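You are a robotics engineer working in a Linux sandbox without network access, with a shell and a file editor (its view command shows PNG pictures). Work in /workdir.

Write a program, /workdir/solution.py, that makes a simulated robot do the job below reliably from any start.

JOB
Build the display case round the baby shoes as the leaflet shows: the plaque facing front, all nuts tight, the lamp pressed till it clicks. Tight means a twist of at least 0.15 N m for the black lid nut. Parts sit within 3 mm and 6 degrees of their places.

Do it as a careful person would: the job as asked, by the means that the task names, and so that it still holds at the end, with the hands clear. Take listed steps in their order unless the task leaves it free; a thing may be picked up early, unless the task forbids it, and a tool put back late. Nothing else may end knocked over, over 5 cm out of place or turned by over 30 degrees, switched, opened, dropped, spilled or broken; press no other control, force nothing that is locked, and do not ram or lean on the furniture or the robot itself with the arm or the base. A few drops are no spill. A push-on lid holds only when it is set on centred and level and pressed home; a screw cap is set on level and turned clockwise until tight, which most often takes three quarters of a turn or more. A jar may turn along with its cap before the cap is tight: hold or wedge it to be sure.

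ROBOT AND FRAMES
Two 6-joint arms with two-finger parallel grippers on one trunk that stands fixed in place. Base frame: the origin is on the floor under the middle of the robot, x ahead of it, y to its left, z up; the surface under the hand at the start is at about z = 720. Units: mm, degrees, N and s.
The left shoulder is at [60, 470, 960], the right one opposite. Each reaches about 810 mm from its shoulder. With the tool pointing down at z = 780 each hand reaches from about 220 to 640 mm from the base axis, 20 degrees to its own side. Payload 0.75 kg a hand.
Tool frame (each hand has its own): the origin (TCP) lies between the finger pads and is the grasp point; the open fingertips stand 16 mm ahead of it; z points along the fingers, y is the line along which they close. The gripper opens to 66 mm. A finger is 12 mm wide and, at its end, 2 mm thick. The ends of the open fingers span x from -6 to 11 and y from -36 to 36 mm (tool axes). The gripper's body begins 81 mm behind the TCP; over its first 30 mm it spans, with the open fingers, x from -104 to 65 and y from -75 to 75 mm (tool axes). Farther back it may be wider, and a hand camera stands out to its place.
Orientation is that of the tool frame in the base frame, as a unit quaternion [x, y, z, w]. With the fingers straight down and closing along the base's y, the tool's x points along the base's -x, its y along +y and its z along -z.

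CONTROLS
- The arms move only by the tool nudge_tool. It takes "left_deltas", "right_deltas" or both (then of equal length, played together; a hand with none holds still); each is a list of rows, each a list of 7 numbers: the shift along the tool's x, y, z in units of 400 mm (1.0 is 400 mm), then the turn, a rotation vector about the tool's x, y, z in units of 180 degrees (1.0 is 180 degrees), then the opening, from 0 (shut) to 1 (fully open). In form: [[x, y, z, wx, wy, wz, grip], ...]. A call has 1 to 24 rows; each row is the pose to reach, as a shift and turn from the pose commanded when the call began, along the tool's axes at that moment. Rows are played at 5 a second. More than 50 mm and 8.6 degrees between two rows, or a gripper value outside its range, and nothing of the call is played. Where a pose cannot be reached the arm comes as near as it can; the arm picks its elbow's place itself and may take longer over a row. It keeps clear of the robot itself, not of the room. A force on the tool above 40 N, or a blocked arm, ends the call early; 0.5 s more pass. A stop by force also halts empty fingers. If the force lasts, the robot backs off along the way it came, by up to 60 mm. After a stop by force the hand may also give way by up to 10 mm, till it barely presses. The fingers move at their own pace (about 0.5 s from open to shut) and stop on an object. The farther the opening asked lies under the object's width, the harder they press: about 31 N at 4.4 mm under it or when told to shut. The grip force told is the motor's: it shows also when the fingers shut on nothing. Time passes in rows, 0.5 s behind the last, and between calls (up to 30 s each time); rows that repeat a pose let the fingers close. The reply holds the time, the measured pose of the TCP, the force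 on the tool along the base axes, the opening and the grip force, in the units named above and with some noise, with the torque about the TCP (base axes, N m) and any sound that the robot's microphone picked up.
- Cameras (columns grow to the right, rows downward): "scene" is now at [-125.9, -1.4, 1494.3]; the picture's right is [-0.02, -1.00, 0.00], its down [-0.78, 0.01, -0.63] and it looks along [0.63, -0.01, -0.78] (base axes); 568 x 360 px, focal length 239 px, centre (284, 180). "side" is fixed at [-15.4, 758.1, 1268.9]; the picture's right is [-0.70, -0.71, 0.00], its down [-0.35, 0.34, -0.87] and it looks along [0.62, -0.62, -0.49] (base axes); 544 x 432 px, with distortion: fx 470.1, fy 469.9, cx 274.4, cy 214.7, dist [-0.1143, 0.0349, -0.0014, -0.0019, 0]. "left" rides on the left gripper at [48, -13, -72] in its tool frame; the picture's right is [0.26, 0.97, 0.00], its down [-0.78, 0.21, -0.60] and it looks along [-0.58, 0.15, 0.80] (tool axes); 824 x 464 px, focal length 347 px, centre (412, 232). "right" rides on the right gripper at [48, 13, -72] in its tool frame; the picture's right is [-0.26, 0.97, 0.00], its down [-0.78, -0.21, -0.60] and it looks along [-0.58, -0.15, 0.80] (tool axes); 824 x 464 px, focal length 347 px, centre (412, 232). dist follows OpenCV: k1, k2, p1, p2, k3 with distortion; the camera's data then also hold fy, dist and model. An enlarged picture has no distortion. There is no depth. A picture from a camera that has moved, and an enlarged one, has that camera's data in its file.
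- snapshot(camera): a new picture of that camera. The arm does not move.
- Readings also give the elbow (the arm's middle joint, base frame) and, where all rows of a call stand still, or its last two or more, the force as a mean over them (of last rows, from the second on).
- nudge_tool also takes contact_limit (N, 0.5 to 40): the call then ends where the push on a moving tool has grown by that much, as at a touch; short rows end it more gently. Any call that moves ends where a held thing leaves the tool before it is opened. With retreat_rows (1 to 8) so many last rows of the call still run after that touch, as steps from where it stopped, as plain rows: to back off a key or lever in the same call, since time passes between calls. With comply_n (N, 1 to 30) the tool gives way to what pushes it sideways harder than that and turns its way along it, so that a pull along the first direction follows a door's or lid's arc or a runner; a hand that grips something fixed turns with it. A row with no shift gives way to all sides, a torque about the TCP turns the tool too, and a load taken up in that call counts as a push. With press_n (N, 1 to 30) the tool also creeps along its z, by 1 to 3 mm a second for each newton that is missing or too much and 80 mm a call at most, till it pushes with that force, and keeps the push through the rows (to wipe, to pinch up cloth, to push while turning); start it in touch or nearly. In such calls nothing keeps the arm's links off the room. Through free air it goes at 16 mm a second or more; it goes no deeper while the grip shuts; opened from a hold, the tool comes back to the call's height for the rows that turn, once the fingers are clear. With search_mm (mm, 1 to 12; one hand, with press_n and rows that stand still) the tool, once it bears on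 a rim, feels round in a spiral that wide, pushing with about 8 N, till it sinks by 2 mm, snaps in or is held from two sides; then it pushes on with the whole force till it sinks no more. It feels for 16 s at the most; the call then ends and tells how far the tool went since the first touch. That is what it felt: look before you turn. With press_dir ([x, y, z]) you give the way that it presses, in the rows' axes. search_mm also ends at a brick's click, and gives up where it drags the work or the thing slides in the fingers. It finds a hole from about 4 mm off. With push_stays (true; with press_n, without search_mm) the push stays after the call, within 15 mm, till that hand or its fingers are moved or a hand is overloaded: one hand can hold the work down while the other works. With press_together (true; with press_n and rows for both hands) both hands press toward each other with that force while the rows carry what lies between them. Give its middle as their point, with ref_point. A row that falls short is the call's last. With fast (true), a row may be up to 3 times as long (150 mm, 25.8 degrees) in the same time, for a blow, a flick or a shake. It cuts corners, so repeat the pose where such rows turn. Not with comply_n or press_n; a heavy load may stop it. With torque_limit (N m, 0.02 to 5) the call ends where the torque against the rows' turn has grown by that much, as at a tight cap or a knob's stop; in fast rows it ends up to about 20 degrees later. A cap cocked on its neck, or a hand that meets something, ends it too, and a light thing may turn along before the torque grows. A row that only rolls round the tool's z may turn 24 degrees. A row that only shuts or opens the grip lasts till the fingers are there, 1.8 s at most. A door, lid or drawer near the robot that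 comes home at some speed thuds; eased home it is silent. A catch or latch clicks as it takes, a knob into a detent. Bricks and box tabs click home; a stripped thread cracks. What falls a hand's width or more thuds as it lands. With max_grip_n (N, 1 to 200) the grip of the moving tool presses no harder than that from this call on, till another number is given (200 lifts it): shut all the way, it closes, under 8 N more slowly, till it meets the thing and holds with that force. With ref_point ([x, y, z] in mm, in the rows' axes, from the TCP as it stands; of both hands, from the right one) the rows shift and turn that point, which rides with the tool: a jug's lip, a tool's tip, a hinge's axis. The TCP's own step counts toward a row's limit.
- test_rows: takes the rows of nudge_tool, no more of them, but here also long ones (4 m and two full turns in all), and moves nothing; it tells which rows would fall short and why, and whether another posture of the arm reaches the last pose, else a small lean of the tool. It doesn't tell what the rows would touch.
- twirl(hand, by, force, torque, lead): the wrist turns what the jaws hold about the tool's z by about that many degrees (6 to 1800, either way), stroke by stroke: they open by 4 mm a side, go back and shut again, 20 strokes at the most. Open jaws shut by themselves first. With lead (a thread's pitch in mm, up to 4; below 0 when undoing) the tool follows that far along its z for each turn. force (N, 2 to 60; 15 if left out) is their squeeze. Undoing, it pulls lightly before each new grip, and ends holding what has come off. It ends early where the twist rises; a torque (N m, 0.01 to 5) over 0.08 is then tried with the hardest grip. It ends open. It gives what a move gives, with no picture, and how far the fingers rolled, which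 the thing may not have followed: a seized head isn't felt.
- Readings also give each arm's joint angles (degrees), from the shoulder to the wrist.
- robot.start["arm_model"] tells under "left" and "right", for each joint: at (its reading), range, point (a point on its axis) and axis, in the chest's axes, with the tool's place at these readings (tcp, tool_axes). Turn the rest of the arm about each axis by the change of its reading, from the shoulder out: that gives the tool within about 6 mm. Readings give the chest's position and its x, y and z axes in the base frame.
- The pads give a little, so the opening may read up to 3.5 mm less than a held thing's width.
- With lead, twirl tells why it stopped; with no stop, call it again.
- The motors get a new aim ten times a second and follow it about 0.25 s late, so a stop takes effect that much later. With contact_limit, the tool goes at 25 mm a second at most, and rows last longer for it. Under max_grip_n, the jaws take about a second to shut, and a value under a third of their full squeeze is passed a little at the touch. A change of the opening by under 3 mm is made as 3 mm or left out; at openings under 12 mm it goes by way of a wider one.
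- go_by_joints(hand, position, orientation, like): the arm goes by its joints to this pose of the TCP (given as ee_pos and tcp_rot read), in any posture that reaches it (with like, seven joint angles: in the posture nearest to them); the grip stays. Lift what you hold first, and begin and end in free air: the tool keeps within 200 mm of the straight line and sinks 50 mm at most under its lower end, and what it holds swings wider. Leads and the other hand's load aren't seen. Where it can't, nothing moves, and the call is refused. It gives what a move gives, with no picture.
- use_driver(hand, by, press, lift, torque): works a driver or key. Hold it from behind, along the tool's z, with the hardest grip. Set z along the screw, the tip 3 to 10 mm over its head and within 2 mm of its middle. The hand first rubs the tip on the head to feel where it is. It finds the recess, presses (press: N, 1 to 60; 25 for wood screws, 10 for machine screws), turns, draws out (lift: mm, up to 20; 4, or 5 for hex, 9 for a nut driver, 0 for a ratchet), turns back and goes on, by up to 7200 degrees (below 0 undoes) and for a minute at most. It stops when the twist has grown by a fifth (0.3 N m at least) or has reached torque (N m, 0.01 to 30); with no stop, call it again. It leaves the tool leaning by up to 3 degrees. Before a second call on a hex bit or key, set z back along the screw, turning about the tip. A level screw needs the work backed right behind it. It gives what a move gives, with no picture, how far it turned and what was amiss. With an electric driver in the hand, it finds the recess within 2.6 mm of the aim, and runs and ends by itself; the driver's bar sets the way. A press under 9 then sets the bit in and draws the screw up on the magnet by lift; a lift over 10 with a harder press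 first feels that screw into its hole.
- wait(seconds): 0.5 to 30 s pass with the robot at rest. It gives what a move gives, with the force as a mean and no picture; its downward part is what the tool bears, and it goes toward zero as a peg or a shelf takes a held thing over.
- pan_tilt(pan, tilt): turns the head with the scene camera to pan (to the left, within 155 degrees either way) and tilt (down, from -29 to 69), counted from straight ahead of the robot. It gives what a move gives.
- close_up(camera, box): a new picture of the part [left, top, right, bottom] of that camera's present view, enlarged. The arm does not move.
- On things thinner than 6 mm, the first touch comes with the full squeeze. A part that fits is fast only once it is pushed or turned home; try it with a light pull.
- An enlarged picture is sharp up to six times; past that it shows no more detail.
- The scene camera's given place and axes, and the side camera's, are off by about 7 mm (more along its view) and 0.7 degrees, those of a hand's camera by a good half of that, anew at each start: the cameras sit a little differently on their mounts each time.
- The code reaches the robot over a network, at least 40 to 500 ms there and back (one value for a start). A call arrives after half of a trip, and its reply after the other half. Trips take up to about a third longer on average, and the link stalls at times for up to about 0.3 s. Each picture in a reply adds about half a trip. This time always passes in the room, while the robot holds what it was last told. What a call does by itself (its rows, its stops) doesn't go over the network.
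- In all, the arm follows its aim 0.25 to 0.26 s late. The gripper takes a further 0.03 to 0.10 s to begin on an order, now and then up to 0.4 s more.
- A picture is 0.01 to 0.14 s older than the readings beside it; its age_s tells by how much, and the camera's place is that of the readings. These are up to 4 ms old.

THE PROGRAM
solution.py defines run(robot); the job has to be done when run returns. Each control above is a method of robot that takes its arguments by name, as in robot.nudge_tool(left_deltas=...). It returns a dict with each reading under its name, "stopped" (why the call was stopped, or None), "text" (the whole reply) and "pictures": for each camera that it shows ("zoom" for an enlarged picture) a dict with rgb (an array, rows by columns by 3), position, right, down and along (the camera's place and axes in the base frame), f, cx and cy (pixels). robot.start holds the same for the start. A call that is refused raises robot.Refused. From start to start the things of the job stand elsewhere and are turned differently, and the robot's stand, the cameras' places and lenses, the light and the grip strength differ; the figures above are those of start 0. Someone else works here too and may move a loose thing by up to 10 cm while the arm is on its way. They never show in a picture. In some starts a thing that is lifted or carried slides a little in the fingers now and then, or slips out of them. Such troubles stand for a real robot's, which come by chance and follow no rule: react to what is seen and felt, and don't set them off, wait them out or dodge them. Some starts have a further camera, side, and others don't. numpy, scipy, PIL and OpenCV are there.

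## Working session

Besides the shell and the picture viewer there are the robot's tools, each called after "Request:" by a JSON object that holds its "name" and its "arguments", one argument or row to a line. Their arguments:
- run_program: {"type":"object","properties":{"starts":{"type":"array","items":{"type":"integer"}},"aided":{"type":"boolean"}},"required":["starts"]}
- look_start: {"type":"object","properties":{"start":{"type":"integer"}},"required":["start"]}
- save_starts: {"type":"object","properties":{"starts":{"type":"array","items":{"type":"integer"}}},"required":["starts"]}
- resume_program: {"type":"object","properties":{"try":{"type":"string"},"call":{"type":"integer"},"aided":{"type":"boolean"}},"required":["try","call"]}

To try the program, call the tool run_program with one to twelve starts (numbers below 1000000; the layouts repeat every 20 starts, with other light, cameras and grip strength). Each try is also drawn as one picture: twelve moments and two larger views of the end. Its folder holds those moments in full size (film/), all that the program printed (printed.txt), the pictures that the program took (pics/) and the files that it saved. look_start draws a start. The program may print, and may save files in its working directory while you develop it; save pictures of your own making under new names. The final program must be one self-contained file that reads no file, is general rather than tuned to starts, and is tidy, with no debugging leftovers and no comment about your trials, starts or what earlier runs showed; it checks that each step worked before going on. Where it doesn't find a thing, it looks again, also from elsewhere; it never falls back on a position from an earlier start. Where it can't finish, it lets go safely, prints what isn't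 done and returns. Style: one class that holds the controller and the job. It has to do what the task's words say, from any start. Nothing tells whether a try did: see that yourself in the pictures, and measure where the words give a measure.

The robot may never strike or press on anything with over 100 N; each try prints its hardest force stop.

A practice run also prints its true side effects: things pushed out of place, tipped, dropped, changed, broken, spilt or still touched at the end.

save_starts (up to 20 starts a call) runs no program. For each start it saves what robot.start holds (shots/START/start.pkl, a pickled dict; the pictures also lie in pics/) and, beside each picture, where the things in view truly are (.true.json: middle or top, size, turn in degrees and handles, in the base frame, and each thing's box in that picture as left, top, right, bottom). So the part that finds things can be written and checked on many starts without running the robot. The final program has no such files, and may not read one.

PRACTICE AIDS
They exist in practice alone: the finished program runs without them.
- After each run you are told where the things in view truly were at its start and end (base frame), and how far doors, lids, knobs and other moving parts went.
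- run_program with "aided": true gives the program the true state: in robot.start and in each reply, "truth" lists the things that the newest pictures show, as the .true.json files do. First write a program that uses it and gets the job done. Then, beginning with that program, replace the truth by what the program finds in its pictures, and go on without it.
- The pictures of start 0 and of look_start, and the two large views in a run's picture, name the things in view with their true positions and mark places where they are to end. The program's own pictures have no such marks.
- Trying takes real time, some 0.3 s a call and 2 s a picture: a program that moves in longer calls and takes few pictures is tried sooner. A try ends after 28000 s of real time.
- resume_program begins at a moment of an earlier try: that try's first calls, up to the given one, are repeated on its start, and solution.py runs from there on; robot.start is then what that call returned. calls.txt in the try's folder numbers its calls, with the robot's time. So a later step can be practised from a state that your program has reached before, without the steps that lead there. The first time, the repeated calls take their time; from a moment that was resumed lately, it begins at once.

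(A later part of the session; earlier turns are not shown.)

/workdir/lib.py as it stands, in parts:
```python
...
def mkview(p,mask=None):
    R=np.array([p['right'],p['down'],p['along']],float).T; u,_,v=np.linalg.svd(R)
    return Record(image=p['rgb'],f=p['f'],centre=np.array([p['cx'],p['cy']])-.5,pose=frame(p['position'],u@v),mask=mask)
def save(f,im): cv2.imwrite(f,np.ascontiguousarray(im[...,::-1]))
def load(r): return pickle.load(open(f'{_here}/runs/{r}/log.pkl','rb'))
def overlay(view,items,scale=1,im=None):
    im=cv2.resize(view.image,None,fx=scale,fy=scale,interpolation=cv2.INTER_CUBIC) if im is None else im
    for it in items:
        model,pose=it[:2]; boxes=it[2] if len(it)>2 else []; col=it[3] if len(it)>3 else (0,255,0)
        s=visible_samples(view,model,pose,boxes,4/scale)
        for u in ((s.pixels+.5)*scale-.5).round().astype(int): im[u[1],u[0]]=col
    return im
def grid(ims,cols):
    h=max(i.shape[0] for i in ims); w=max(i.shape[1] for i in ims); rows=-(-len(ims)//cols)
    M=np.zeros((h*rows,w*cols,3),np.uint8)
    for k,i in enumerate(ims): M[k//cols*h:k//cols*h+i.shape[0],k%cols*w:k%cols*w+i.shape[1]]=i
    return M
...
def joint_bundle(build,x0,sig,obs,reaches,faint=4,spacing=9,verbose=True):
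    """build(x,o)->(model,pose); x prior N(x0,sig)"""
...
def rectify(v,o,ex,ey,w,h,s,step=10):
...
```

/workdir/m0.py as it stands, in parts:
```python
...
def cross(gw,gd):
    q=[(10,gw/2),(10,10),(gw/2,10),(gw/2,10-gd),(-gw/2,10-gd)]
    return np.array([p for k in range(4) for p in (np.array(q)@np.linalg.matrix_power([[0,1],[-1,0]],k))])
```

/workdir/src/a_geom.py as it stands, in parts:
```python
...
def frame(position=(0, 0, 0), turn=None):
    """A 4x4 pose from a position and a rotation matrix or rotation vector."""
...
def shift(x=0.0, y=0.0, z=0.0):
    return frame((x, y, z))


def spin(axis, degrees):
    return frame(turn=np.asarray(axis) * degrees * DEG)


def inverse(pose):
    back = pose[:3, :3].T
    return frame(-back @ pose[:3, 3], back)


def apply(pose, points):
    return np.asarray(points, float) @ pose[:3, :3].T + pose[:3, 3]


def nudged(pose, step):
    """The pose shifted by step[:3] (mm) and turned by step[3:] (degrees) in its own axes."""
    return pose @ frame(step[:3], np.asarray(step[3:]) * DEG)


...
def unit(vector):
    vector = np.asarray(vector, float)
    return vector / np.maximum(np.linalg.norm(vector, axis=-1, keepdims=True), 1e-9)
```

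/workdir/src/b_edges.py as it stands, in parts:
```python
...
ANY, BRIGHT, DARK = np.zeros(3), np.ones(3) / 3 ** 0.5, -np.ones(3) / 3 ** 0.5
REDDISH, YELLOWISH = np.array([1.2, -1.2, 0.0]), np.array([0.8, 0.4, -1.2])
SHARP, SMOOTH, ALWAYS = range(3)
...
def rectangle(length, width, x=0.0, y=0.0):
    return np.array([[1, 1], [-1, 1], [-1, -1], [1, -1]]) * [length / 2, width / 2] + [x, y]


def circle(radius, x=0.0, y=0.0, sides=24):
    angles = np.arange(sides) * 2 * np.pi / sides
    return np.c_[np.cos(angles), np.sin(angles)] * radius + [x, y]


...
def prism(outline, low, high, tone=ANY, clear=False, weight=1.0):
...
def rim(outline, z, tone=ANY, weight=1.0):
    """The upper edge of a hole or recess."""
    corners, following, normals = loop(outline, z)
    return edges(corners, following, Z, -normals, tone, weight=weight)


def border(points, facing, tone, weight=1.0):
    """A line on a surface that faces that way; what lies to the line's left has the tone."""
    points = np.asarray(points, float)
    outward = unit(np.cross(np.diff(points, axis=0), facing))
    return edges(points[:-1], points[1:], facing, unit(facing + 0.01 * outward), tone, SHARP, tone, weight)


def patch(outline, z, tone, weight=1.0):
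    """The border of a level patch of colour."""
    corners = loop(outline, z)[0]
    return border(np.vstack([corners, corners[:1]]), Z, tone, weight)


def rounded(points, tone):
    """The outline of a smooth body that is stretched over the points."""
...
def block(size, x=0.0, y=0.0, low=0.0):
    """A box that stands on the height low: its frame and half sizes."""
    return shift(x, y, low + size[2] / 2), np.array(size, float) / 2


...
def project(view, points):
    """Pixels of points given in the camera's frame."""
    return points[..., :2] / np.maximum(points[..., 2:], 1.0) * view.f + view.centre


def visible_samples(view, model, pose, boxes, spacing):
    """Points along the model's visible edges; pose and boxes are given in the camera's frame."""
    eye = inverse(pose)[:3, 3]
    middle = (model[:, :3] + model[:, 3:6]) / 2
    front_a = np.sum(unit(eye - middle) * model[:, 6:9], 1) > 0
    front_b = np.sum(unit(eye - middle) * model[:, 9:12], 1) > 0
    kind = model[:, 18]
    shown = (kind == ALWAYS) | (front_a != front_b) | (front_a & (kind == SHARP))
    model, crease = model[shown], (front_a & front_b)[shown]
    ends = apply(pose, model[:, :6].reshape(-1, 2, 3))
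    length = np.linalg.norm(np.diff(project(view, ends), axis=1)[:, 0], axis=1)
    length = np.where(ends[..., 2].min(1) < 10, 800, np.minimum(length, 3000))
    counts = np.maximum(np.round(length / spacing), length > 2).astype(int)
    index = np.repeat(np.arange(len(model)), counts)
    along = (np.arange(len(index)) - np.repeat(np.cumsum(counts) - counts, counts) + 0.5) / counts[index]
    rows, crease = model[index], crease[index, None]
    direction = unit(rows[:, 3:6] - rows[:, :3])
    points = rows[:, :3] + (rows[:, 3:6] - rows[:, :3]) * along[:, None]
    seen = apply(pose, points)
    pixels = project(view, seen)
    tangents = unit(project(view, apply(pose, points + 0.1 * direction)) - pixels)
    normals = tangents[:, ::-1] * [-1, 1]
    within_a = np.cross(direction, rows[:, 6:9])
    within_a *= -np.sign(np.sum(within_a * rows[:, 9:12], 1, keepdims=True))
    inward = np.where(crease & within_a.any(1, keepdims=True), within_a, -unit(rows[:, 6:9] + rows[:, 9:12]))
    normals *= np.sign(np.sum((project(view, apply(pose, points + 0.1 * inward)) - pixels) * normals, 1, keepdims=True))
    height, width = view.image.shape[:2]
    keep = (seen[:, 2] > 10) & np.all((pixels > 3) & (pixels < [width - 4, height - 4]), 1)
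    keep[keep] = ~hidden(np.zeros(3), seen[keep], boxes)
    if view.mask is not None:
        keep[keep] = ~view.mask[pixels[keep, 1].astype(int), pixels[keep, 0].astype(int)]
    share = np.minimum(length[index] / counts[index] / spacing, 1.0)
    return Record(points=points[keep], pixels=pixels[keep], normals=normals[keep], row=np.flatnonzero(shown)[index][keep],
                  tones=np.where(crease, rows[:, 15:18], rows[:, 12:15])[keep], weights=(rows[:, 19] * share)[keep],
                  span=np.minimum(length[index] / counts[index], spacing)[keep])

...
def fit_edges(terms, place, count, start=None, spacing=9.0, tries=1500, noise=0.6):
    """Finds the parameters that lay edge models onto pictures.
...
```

```bash
cd /workdir
cat > src/d_views.py <<'E'


# ---------------------------------------------------------------- pictures

def as_view(picture):
    left, _, right = np.linalg.svd(np.array([picture['right'], picture['down'], picture['along']], float).T)
    return Record(image=picture['rgb'], f=picture['f'], centre=np.array([picture['cx'], picture['cy']]) - 0.5,
                  pose=frame(picture['position'], left @ right), mask=None)


def pixels_of(view, points):
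    return project(view, apply(inverse(view.pose), points))


def mosaic(whole, tiles):
    """One finer picture, made from a camera's whole view and enlarged parts of it."""
    def lens(view):
        return np.array([[view.f, 0, view.centre[0]], [0, view.f, view.centre[1]], [0, 0, 1]]) @ view.pose[:3, :3].T

    zoom = tiles[0].f / whole.f
    fine = Record(f=tiles[0].f, centre=(whole.centre + 0.5) * zoom - 0.5, pose=whole.pose, mask=None)
    size = tuple(int(side * zoom) for side in whole.image.shape[1::-1])
    coarse = cv2.warpPerspective(whole.image, lens(fine) @ np.linalg.inv(lens(whole)), size, flags=cv2.INTER_CUBIC)
    fine.image = coarse.copy()
    for tile in tiles:
        warp = lens(fine) @ np.linalg.inv(lens(tile))
        part = cv2.warpPerspective(tile.image, warp, size, flags=cv2.INTER_CUBIC, borderMode=cv2.BORDER_REPLICATE)
        inside = cv2.warpPerspective(np.ones(tile.image.shape[:2], np.uint8), warp, size, flags=cv2.INTER_NEAREST) > 0
        fine.image[inside] = np.clip(part[inside] * (coarse[inside].mean(0) / part[inside].mean(0)), 0, 255)
    return fine
E
cat > v4.py <<'E'
from m0 import *
import re
def survey(st,run='010'):
    d=load(f'{run}_start{st}'); S=[mkview(s) for s in d['shots'] if s['cam']=='scene']
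    return mosaic(S[0],S[1:]),d
if __name__=='__main__':
    ims=[]
    for st in (101,113,119):
        v,d=survey(st); print(v.image.shape,len(d['shots']),v.pose[:3,3],[s['box'] for s in d['shots']][1])
        u=pixels_of(v,[[180,640,720],[180,-640,720],[800,0,1000]]).astype(int); ims.append(v.image[max(0,u[2,1]):u[0,1],u[0,0]:u[1,0]])
    save('/tmp/a.png',grid(ims[:2],1))
E
python3 v4.py
```

```text
(1341, 2116, 3) 11 [-126.9   -0.1 1492.9] [76.48662852535318, 116.91454640850203, 228.93782852535315, 213.53854640850204]
(1629, 2570, 3) 11 [-127.    -0.1 1492.9] [113.11933373555209, 128.2752226188207, 238.6473337355521, 207.8352226188207]
(1246, 1966, 3) 11 [-126.8   -0.  1493.1] [60.85638387976398, 113.02669909211065, 224.83798387976395, 216.95869909211066]
```

View /tmp/a.png

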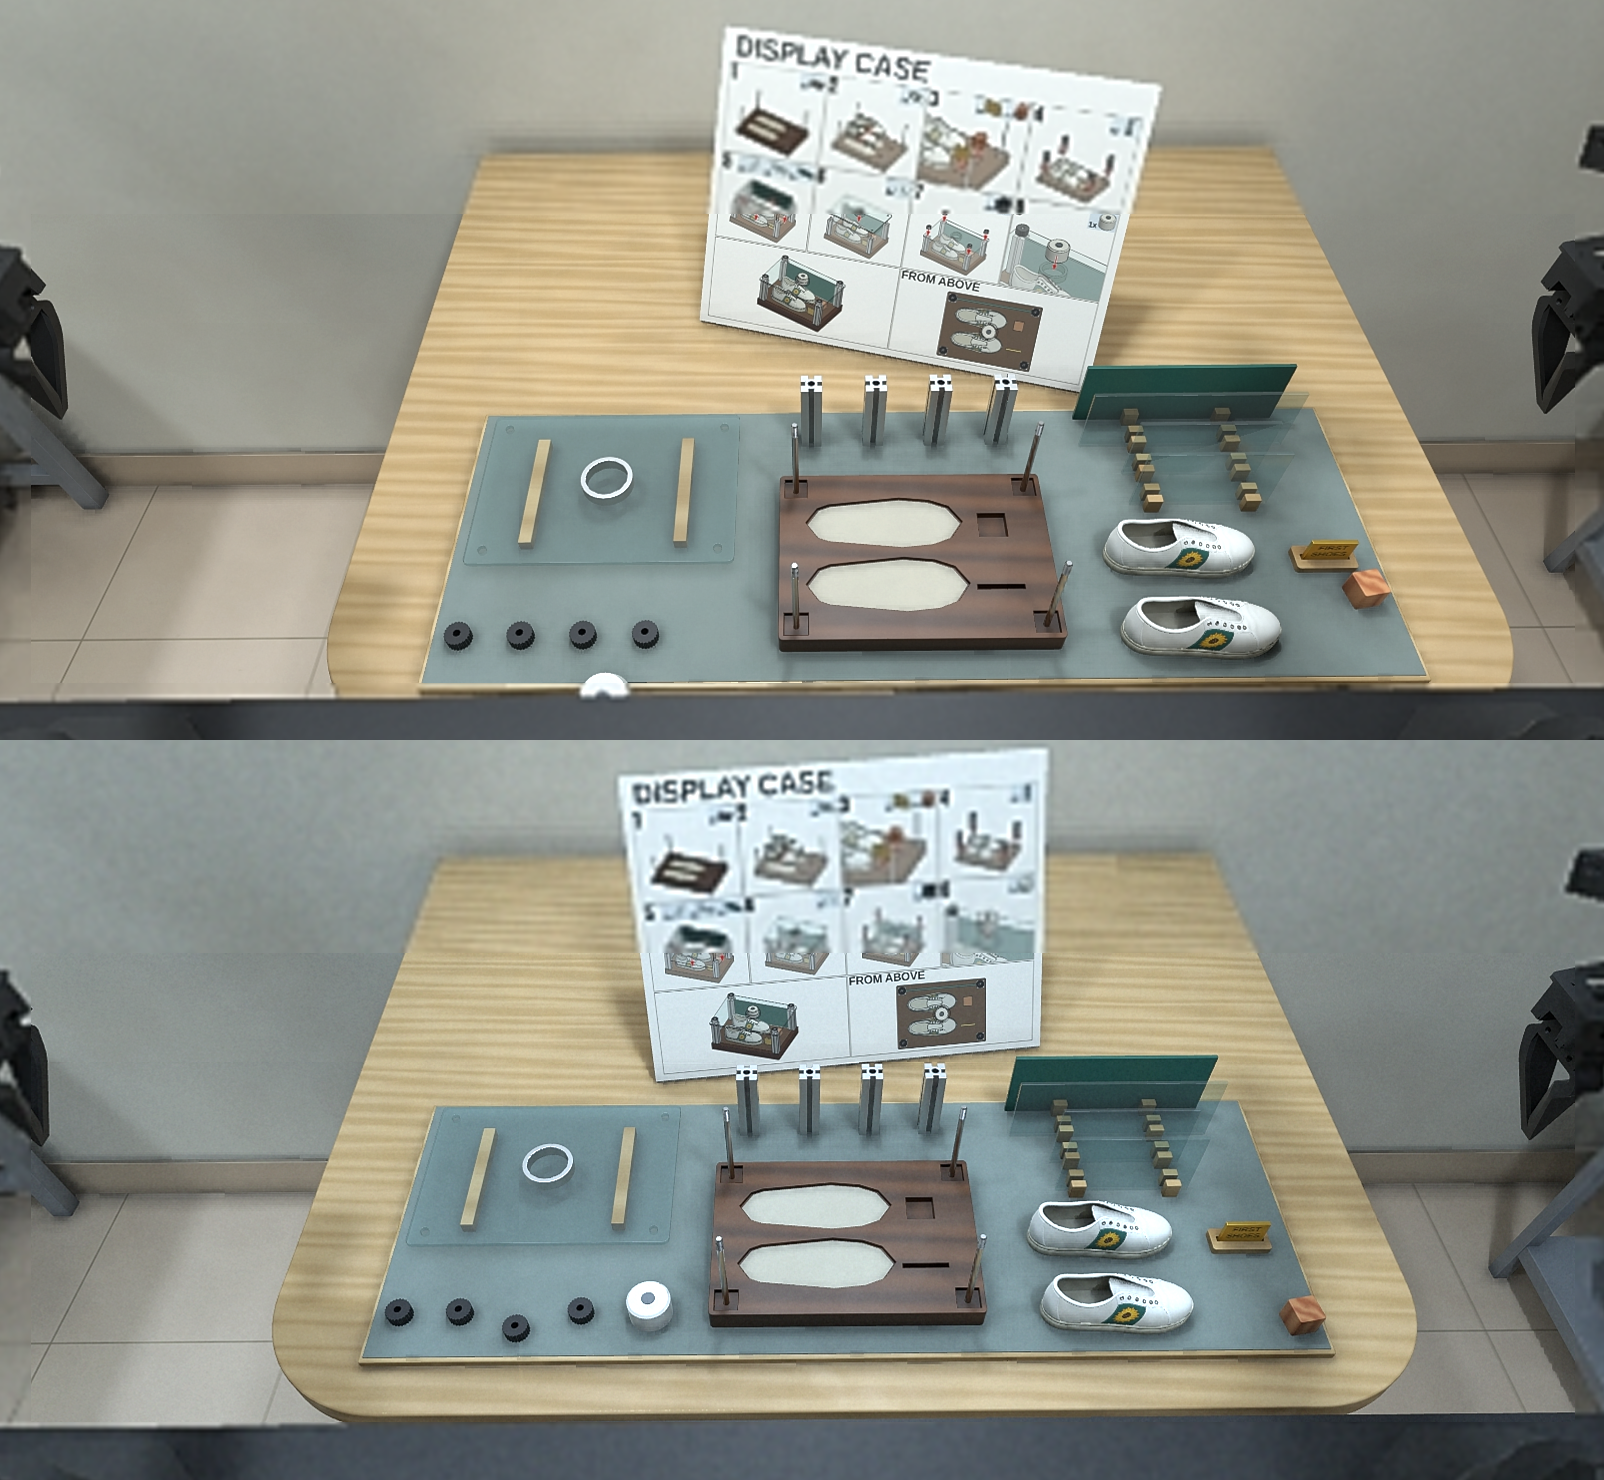

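```bash
cd /workdir && cat > src/e_parts.py <<'E'


# ---------------------------------------------------------------- the kit

TABLE, MAT, BASE_HEIGHT = 720.0, 10.0, 20.0
RODS = [(70, -105), (70, 105), (-70, -105), (-70, 105)]
ROD_TOP, POST_TOP, LID_THICKNESS = 97.0, 76.0, 5.0
MIRROR = np.array([1, -1, 1])


def kind(name, model, boxes, period, grain, stand=None, stand_boxes=(), faint=4.0, **more):
    """A kind of thing. Its frame lies in the middle of its foot; it looks the same after a turn by period."""
    resting = model if stand is None else np.vstack([model, stand])
    return Record(name=name, model=model, boxes=boxes, period=period, grain=grain, resting=resting,
                  stand_boxes=list(stand_boxes), faint=faint, **more)


def base_kind():
    side = np.array([[0, -45.0], [17.1, -33.6], [24.1, -16.2], [27.05, 10.9], [20.1, 75.6], [15.6, 86.2], [0, 96.7]])
    sole = np.vstack([side, side[-2:0:-1] * [-1, 1]])
    model = [prism(rectangle(170, 240), -BASE_HEIGHT, 0, REDDISH)[:8], rim(sole + [32, 0], 0, DARK), rim(sole - [32, 0], 0, DARK),
             rim(rectangle(25.6, 25.6, 28, -71), 0), rim(rectangle(5.2, 41.2, -36, -71), 0, BRIGHT)]
    for x, y in RODS:
        model += [rim(rectangle(21.2, 21.2, x, y), 0), prism(circle(2.7, x, y), 5, 77)[48:], prism(circle(3, x, y), 80, 91)[48:]]
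    boxes = [block((170, 240, BASE_HEIGHT), low=-BASE_HEIGHT)] + [block((4, 4, ROD_TOP), x, y) for x, y in RODS]
    return kind('base', np.vstack(model), boxes, 360, 6.0)


def shoe_kind():
    skin = np.array([[-64, 0, 10], [-62, 11, 12], [-51, 18.5, 13], [-23, 19.3, 9], [25.7, 23.8, 11], [41, 22.1, 12],
                     [53.5, 17.2, 13], [62.3, 8.8, 16], [65.1, 0, 16.5], [-63.1, 0, 45.5], [-59.7, 8.2, 45.2], [-50, 15, 39.4],
                     [-24.7, 15.8, 37.4], [-8.5, 14.3, 40.7], [39, 18.5, 23.6], [54.3, 10.8, 23.6]])
    collar = np.array([[-14.8, 0, 44.6], [-11.9, 10.1, 43.3], [-23.1, 12.8, 37.8], [-36.1, 13.2, 35.4], [-49.1, 11.2, 40.5],
                       [-56.9, 6, 44.4], [-59.5, 0, 45]])
    badge = np.array([[-15.5, 19.1, 12.9], [9, 21.6, 13.6], [14.3, 20.7, 25.6], [16.8, 15.1, 33.1], [-7, 14.7, 41.2],
                      [-14.1, 19.7, 20.5], [-15.5, 19.1, 12.9]])
    outward = unit([0, 1, 0.3])
    model = [rounded(np.vstack([skin, skin[skin[:, 1] > 0] * MIRROR]), BRIGHT),
             border(np.vstack([collar, (collar * MIRROR)[-2::-1]]), Z, DARK),
             border(badge[::-1], outward, DARK), border(badge * MIRROR, outward * MIRROR, DARK)]
    return kind('shoe', np.vstack(model), [block((126, 44, 22)), block((80, 32, 22), -24, low=22)], 360, 4.0)


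def post_kind():
    quarter = np.array([(10, 2.75), (10, 10), (2.75, 10), (2.75, 5.8), (-2.75, 5.8)])
    outline = np.vstack([quarter @ np.linalg.matrix_power([[0, 1], [-1, 0]], k) for k in range(4)])
    model = [prism(outline, 0, 81)[:20], rim(circle(3.6, sides=12), 81, BRIGHT), prism(rectangle(20, 20), 0, 81)[4:]]
    for out in (X, Y, -X, -Y):
        for across in (2.75, -2.75):
            ends = 10 * out + across * np.cross(Z, out) + np.outer([0, 81], Z)
            model.append(border(ends[::int(np.sign(across))], out, DARK))
    return kind('post', np.vstack(model), [block((20, 20, 81))], 90, 2.0)


def pane_kind(name, length, tone):
    clear = not tone.any()
    blocks = [(x, y) for x in (-7, 7) for y in (-40, 40)]
    rack = np.vstack([prism(rectangle(8, 12, x, y), 0, 16, YELLOWISH, weight=2.0)[[0, 1, 2, 3, 8, 9, 10, 11]] for x, y in blocks[:2]])
    return kind(name, prism(rectangle(4, length), 0, 75, tone, clear), [block((4, length, 75))], 180, 3.0 if clear else 5.0,
                rack if clear else None, [block((8, 12, 16), x, y) for x, y in blocks], 2.0 if clear else 4.0, clear=clear, length=length)


def lid_kind():
    ring = [prism(circle(23.9, sides=32), LID_THICKNESS, 17, BRIGHT, weight=2.0)[:32], rim(circle(19.4, sides=32), 17, BRIGHT, 2.0)]
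    plate = [prism(rectangle(170, 240), 0, LID_THICKNESS, ANY, True)[:8]]
    holes = [patch(circle(4.2, x, y, 12), z, ANY) for x, y in RODS for z in (0, LID_THICKNESS)]
    return kind('lid', np.vstack(ring + plate + holes), [block((170, 240, LID_THICKNESS)), block((40, 40, 17))], 180, 2.0,
                faint=2.0, clear=True, ring=np.vstack(ring))


BASE, SHOE, POST, LID = base_kind(), shoe_kind(), post_kind(), lid_kind()
SHORT_PANE, LONG_PANE = pane_kind('short pane', 127, ANY), pane_kind('long pane', 197, ANY)
PANEL = pane_kind('green panel', 197, GREENISH)
PLAQUE = kind('plaque', prism(rectangle(4, 40), 0, 32, YELLOWISH), [block((4, 40, 32))], 180, 2.0,
              prism(rectangle(24, 54), 0, 8, YELLOWISH)[:8], [block((24, 54, 8))])
CUBE = kind('cube', prism(rectangle(24, 24), 0, 24, REDDISH), [block((24, 24, 24))], 90, 2.5)
NUT = kind('nut', np.vstack([prism(circle(10.6), 0, 11, DARK), rim(circle(3.2, sides=12), 11, BRIGHT)]), [block((19, 19, 11))], 0, 2.5)
LAMP = kind('lamp', np.vstack([prism(circle(18.8), 0, 22.5, BRIGHT), patch(circle(6, sides=12), 25, DARK, 2.0)]),
            [block((34, 34, 25))], 0, 3.0)
E
python3 - <<'E'
s=open('/workdir/src/b_edges.py').read()
s=s.replace("REDDISH, YELLOWISH = np.array([1.2, -1.2, 0.0]), np.array([0.8, 0.4, -1.2])","REDDISH, YELLOWISH, GREENISH = np.array([[1.2, -1.2, 0.0], [0.8, 0.4, -1.2], [-1.1, 0.2, -0.1]])")
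open('/workdir/src/b_edges.py','w').write(s)
E
cat >> src/d_views.py <<'E'


def edge_map(view, scale):
    """The view shrunk by this scale, with the direction of each pixel's colour slope in place of its colour."""
    small = cv2.resize(view.image, None, fx=scale, fy=scale, interpolation=cv2.INTER_AREA)
    small = cv2.GaussianBlur(np.log(small.astype(np.float32) + 20), (0, 0), 0.8)
    slopes = np.dstack([cv2.Sobel(small, cv2.CV_32F, *order, scale=1 / 8) for order in ((1, 0), (0, 1))])
    slopes /= np.sqrt(np.sum(slopes ** 2, 2, keepdims=True) + 0.04 ** 2)
    mask = None if view.mask is None else cv2.resize(view.mask.astype(np.uint8), small.shape[1::-1], interpolation=cv2.INTER_NEAREST) > 0
    if mask is not None:
        slopes[mask] = 0
    return Record(image=slopes, f=view.f * scale, centre=(view.centre + 0.5) * scale - 0.5, pose=view.pose, mask=None)


def likely_poses(view, model, grain, area, height, yaws, count):
    """Upright poses within area (least and greatest x and y) at which the model's edges meet the picture's, best first."""
    low, high = np.array(area, float)
    distance = np.linalg.norm(np.r_[(low + high) / 2, height] - view.pose[:3, 3])
    slopes = edge_map(view, min(1.0, distance / view.f / grain * 1.5))
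    to_camera, limit = inverse(view.pose), np.array(slopes.image.shape[1::-1]) - 1
    cells = np.ceil((high - low) / (distance / 3)).astype(int)
    size = (high - low) / cells
    offsets = np.array(np.meshgrid(*[np.arange(-side / 2, side / 2, grain) for side in size], [0.0])).reshape(3, -1).T
    moves = (offsets @ to_camera[:3, :3].T).astype(np.float32)
    extent = np.ptp(model[:, :3], axis=0).max() * slopes.f / distance
    random, found = np.random.default_rng(0), []
    for cell in np.ndindex(*cells):
        for yaw in yaws:
            pose = shift(*(low + size * (np.array(cell) + 0.5)), height) @ spin(Z, yaw)
            samples = visible_samples(slopes, model, to_camera @ pose, [], max(extent / 20, 1.5), whole=True)
            tones = np.where(samples.tones.any(1, keepdims=True), unit(samples.tones), BRIGHT)
            wanted = (samples.normals[:, :, None] * tones[:, None]).reshape(-1, 6).astype(np.float32)
            points = apply(to_camera @ pose, samples.points).astype(np.float32)
            chosen, order = np.arange(len(moves)), random.permutation(len(points))
            for some, keep in ((order[:14], len(moves) // 25 + 1), (order, count)):
                pixels = np.clip(np.rint(project(slopes, points[some] + moves[chosen, None])), 0, limit).astype(int)
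                answer = np.einsum('ijk,jk->ij', slopes.image[pixels[..., 1], pixels[..., 0]], wanted[some])
                answer = np.where(samples.tones[some].any(1), answer, np.abs(answer) - 0.1)
                score = answer @ samples.weights[some] / max(samples.weights[some].sum(), 1e-6)
                best = np.argsort(-score)[:keep]
                chosen, score = chosen[best], score[best]
            found += [(value, frame(offsets[k]) @ pose) for value, k in zip(score, chosen)]
    poses = []
    for _, pose in sorted(found, key=lambda entry: -entry[0]):
        if len(poses) < count and all(np.linalg.norm(pose[:3, 3] - other[:3, 3]) > 4 * grain for other in poses):
            poses.append(pose)
    return poses
E
python3 - <<'E'
s=open('/workdir/src/b_edges.py').read()
s=s.replace("def visible_samples(view, model, pose, boxes, spacing):","def visible_samples(view, model, pose, boxes, spacing, whole=False):")
s=s.replace('''given in the camera's frame."""
    eye''','''given in the camera's frame.

    With whole, those outside the picture are kept too.
    """
    eye''')
s=s.replace("keep = (seen[:, 2] > 10) & np.all((pixels > 3) & (pixels < [width - 4, height - 4]), 1)","keep = (seen[:, 2] > 10) & (whole | np.all((pixels > 3) & (pixels < [width - 4, height - 4]), 1))")
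s=s.replace("counts = np.maximum(np.round(length / spacing), length > 2).astype(int)","counts = np.maximum(np.round(length / spacing), length > spacing / 4).astype(int)")
open('/workdir/src/b_edges.py','w').write(s)
E
cat > t18.py <<'E'
from v4 import *
import time
OUT={}
for st in (101,102,103,107,109,112,113,114,116,119):
    v,d=survey(st); t=time.time()
    P=likely_poses(v,BASE.model,BASE.grain,[(250,-300),(700,300)],750,np.arange(0,360,6),2); t1=time.time()
    C=v.pose.copy()
    def cam(x): return nudged(C,x[:6]*[7,7,10,.7,.7,.7])
    def base(x): return nudged(P[0],[x[6]*8,x[7]*8,0,0,0,x[8]*4])
    r=fit_edges([Record(view=v,model=BASE.model,boxes=[],faint=4)],lambda x:[inverse(cam(x))@base(x)],9)
    v.pose=cam(r.x); B=base(r.x); tr=[t_ for t_ in d['start']['truth'] if 'plaque' in t_['name']][0]['centre']
    print(st,round(t1-t,2),round(time.time()-t1,2),P[0][:3,3],r.match,r.x,B[:3,3]-tr-[2,365,4],np.degrees(np.arctan2(B[1,0],B[0,0])))
    OUT[st]=(v,B,np.array(tr)-[498,-265,746])
pickle.dump(OUT,open('/tmp/S.pkl','wb'))
E
python3 t18.py
```

```text
101 0.81 0.07 [340. -96. 750.] [0.87] [ 0.07  0.6  -0.41  1.16 -0.29  0.44  0.75  0.07  0.04] [-4.02  4.59  0.  ] 0.17729666937393704
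102 0.78 0.07 [400.  96. 750.] [0.86] [-0.04  0.56  1.3   0.6  -0.16  0.1  -0.13 -0.05 -0.03] [-1.08 -4.37  0.  ] -0.12424092914094594
103 0.79 0.07 [460.   0. 750.] [0.86] [-0.08 -0.5   0.71 -0.44 -0.15  0.   -0.8  -0.09 -0.04] [ 3.62 -0.75  0.  ] -0.17797190702034263
107 0.77 0.06 [358.  54. 750.] [0.86] [-0.02 -0.08  1.32 -0.41 -0.    0.06 -0.72 -0.02  0.02] [2.22 3.86 0.  ] 0.07907907478884338
109 0.76 0.07 [364.   0. 750.] [0.85] [-0.19 -0.19  0.85 -0.4   0.2  -0.38 -0.59 -0.22 -0.05] [ 9.29 -1.75  0.  ] -0.19799701312422172
112 0.79 0.07 [448.  96. 750.] [0.86] [ 0.22 -0.1  -0.22  0.23 -0.57  0.69  0.02  0.25 -0.1 ] [-1.86 -2.02  0.  ] -0.3832602284466781
113 0.85 0.1 [406. -36. 750.] [0.86] [-0.16  0.18  0.42  0.53  0.1   0.08 -0.02 -0.19  1.6 ] [ 5.66 12.52  0.  ] 0.41684990502100766
114 0.86 0.07 [ 400. -108.  750.] [0.86] [ 0.04 -0.1   0.25  0.45 -0.17  0.45 -0.22  0.03  1.42] [-1.75 -7.61  0.  ] -0.32866204424931045
116 0.83 0.09 [394. -96. 750.] [0.84] [-0.64  0.03  0.59  0.19  0.93 -1.15 -0.19 -0.76  1.65] [-8.14 -1.88  0.  ] 0.5840049404904581
119 0.85 0.08 [472.  42. 750.] [0.87] [ 0.19 -0.59  1.73 -0.87 -0.06  0.36 -1.38  0.22 -0.22] [10.97 -6.25  0.  ] -0.8746471875008145
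```

```bash
cd /workdir && cat > t19.py <<'E'
from v4 import *
S=pickle.load(open('/tmp/S.pkl','rb'))
for st,(v,B,off) in S.items(): v.pose=shift(500,100,750)@inverse(B)@v.pose   # start-0 coordinates
ims=[]
def fitg(fn,g,sg,place,free,sts,reaches,faint=3,show=None,w=300):
    n=len(g); obs=[dict(view=S[s][0],b=b,uses=list(range(n))+list(range(n+6*b,n+6*b+6))) for b,s in enumerate(sts)]
    pl=place if isinstance(place,list) else [place]*len(sts)
    build=lambda x,o:(fn(x[:n]),inverse(o['view'].pose)@nudged(pl[o['b']],x[n+6*o['b']:n+6*o['b']+6]))
    x,sd=joint_bundle(build,np.r_[g,np.zeros(6*len(sts))],np.r_[sg,np.tile(free,len(sts))],obs,reaches,faint,spacing=4)
    print(x[:n],sd[:n]); o=obs[show or 0]; im=overlay(o['view'],[build(x,o)+([],(255,0,0))],1 if w>300 else 2); u=(project(o['view'],build(x,o)[1][:3,3])*(1 if w>300 else 2)).astype(int)
    ims.append(im[max(0,u[1]-350):u[1]+150,max(0,u[0]-400):u[0]+400]); return x
A=list(S)
def rack(g):
    bx,by,bh,ox,oy=g
    return np.vstack([prism(rectangle(bx,by,X0-ox,b*oy),0,bh,YELLOWISH) for X0 in(0,) for b in(1,-1)]+[prism(rectangle(4,L,X0),0,75,ANY,True)[[0,1,2,3,8,9,10,11]] for X0,L in((0,127),(35,127),(70,197))]+[prism(rectangle(4,197,105),0,75,GREENISH)]+[prism(rectangle(bx,by,X0-ox,b*oy),0,bh,YELLOWISH)[:4] for X0 in(35,70,105) for b in(1,-1)])
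fitg(rack,[8,12,16,7,40],[2,2,3,1,2],shift(563,-170,730),[.7,.7,.5,.1,.1,.1],A,[4,3,3,2,2])
def mat(g): return patch(rectangle(g[0],g[1],g[2],g[3]),0,-YELLOWISH)
fitg(mat,[316,850,12,0],[10,20,10,10],shift(520,100,730),[.7,.7,.5,.1,.1,.1],A,[25,15,10,6,4,3,2],w=900)
def lamp(g):
    r,h,H,rb=g
    return np.vstack([prism(circle(r),0,h,BRIGHT),patch(circle(rb),H,DARK)])
v=S[113][0]; P=likely_poses(v,LAMP.model,3,[(350,100),(500,500)],730,[0],1); v=S[103][0]; P+=likely_poses(v,LAMP.model,3,[(350,100),(500,500)],730,[0],1); P+=likely_poses(S[107][0],LAMP.model,3,[(350,100),(500,500)],730,[0],1)
fitg(lamp,[18.8,22.5,25,6],[1,3,3,1],P,[3,3,.3,.1,.1,.1],[113,103,107],[4,3,3,2,2])
def tips(g): return np.vstack([prism(circle(3,x,y),80,g[0],BRIGHT)[:24] for x,y in RODS[2:]])
v=S[101][0]; ims.append(np.hstack([rectify(S[s][0],(430,y,840),(0,-1,0),(0,0,-1),25,62,8) for s,y in((101,205),(101,-5),(113,205),(103,-5))]))
save('/tmp/a.png',grid(ims,2))
# leaflet
v=S[101][0]; u=pixels_of(v,[[180,640,720],[180,-640,720],[800,0,1000]])
v0,_=survey(101); u=pixels_of(v0,[[180,640,720],[180,-640,720],[800,0,1000]]).astype(int); o=np.array([u[0,0],max(0,u[2,1])])
def ray(uv): return v.pose[:3,:3]@np.r_[(np.array(uv)+o-v.centre)/v.f,1]
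e=v.pose[:3,3]; bl,br=[e+ray(p)*(721-e[2])/ray(p)[2] for p in((701,320),(1094,395))]; print(bl,br,np.linalg.norm(bl-br))
for p,b in(((725,27),bl),((1160,86),br)):
    n=unit(bl-br); t=e+ray(p)*((b-e)@n)/(ray(p)@n); print(t,np.linalg.norm(t-b),np.degrees(np.arccos(unit(t-b)[2])))
for p in((400,690),(1400,690)): print([e+ray(p)*(z-e[2])/ray(p)[2]+[-150,-200,0] for z in(820,833,840)])
E
python3 t19.py
```

```text
reach 2 rms 0.455 w 0.76
[ 7.87 13.11 17.11  5.82 44.78] [0.05 0.07 0.06 0.05 0.03]
reach 2 rms 0.157 w 0.84
[291.36 829.53  13.49  -0.06] [0.08 0.17 0.25 0.22]
reach 2 rms 0.209 w 0.73
[19.19 20.89 23.29  6.04] [0.04 0.19 0.22 0.07]
[823.31 309.28 721.  ] [ 707.5 -102.8  721. ] 428.03652644968747
[960.4  270.75 985.44] 300.3444040695258 28.3021108749025
[ 945.69 -169.74  926.05] 321.3386124126615 50.34887063311936
[array([190.07, 291.06, 820.  ]), array([183.92, 285.37, 833.  ]), array([180.61, 282.31, 840.  ])]
[array([ 183.23, -430.96,  820.  ]), array([ 177.21, -422.71,  833.  ]), array([ 173.97, -418.27,  840.  ])]
```

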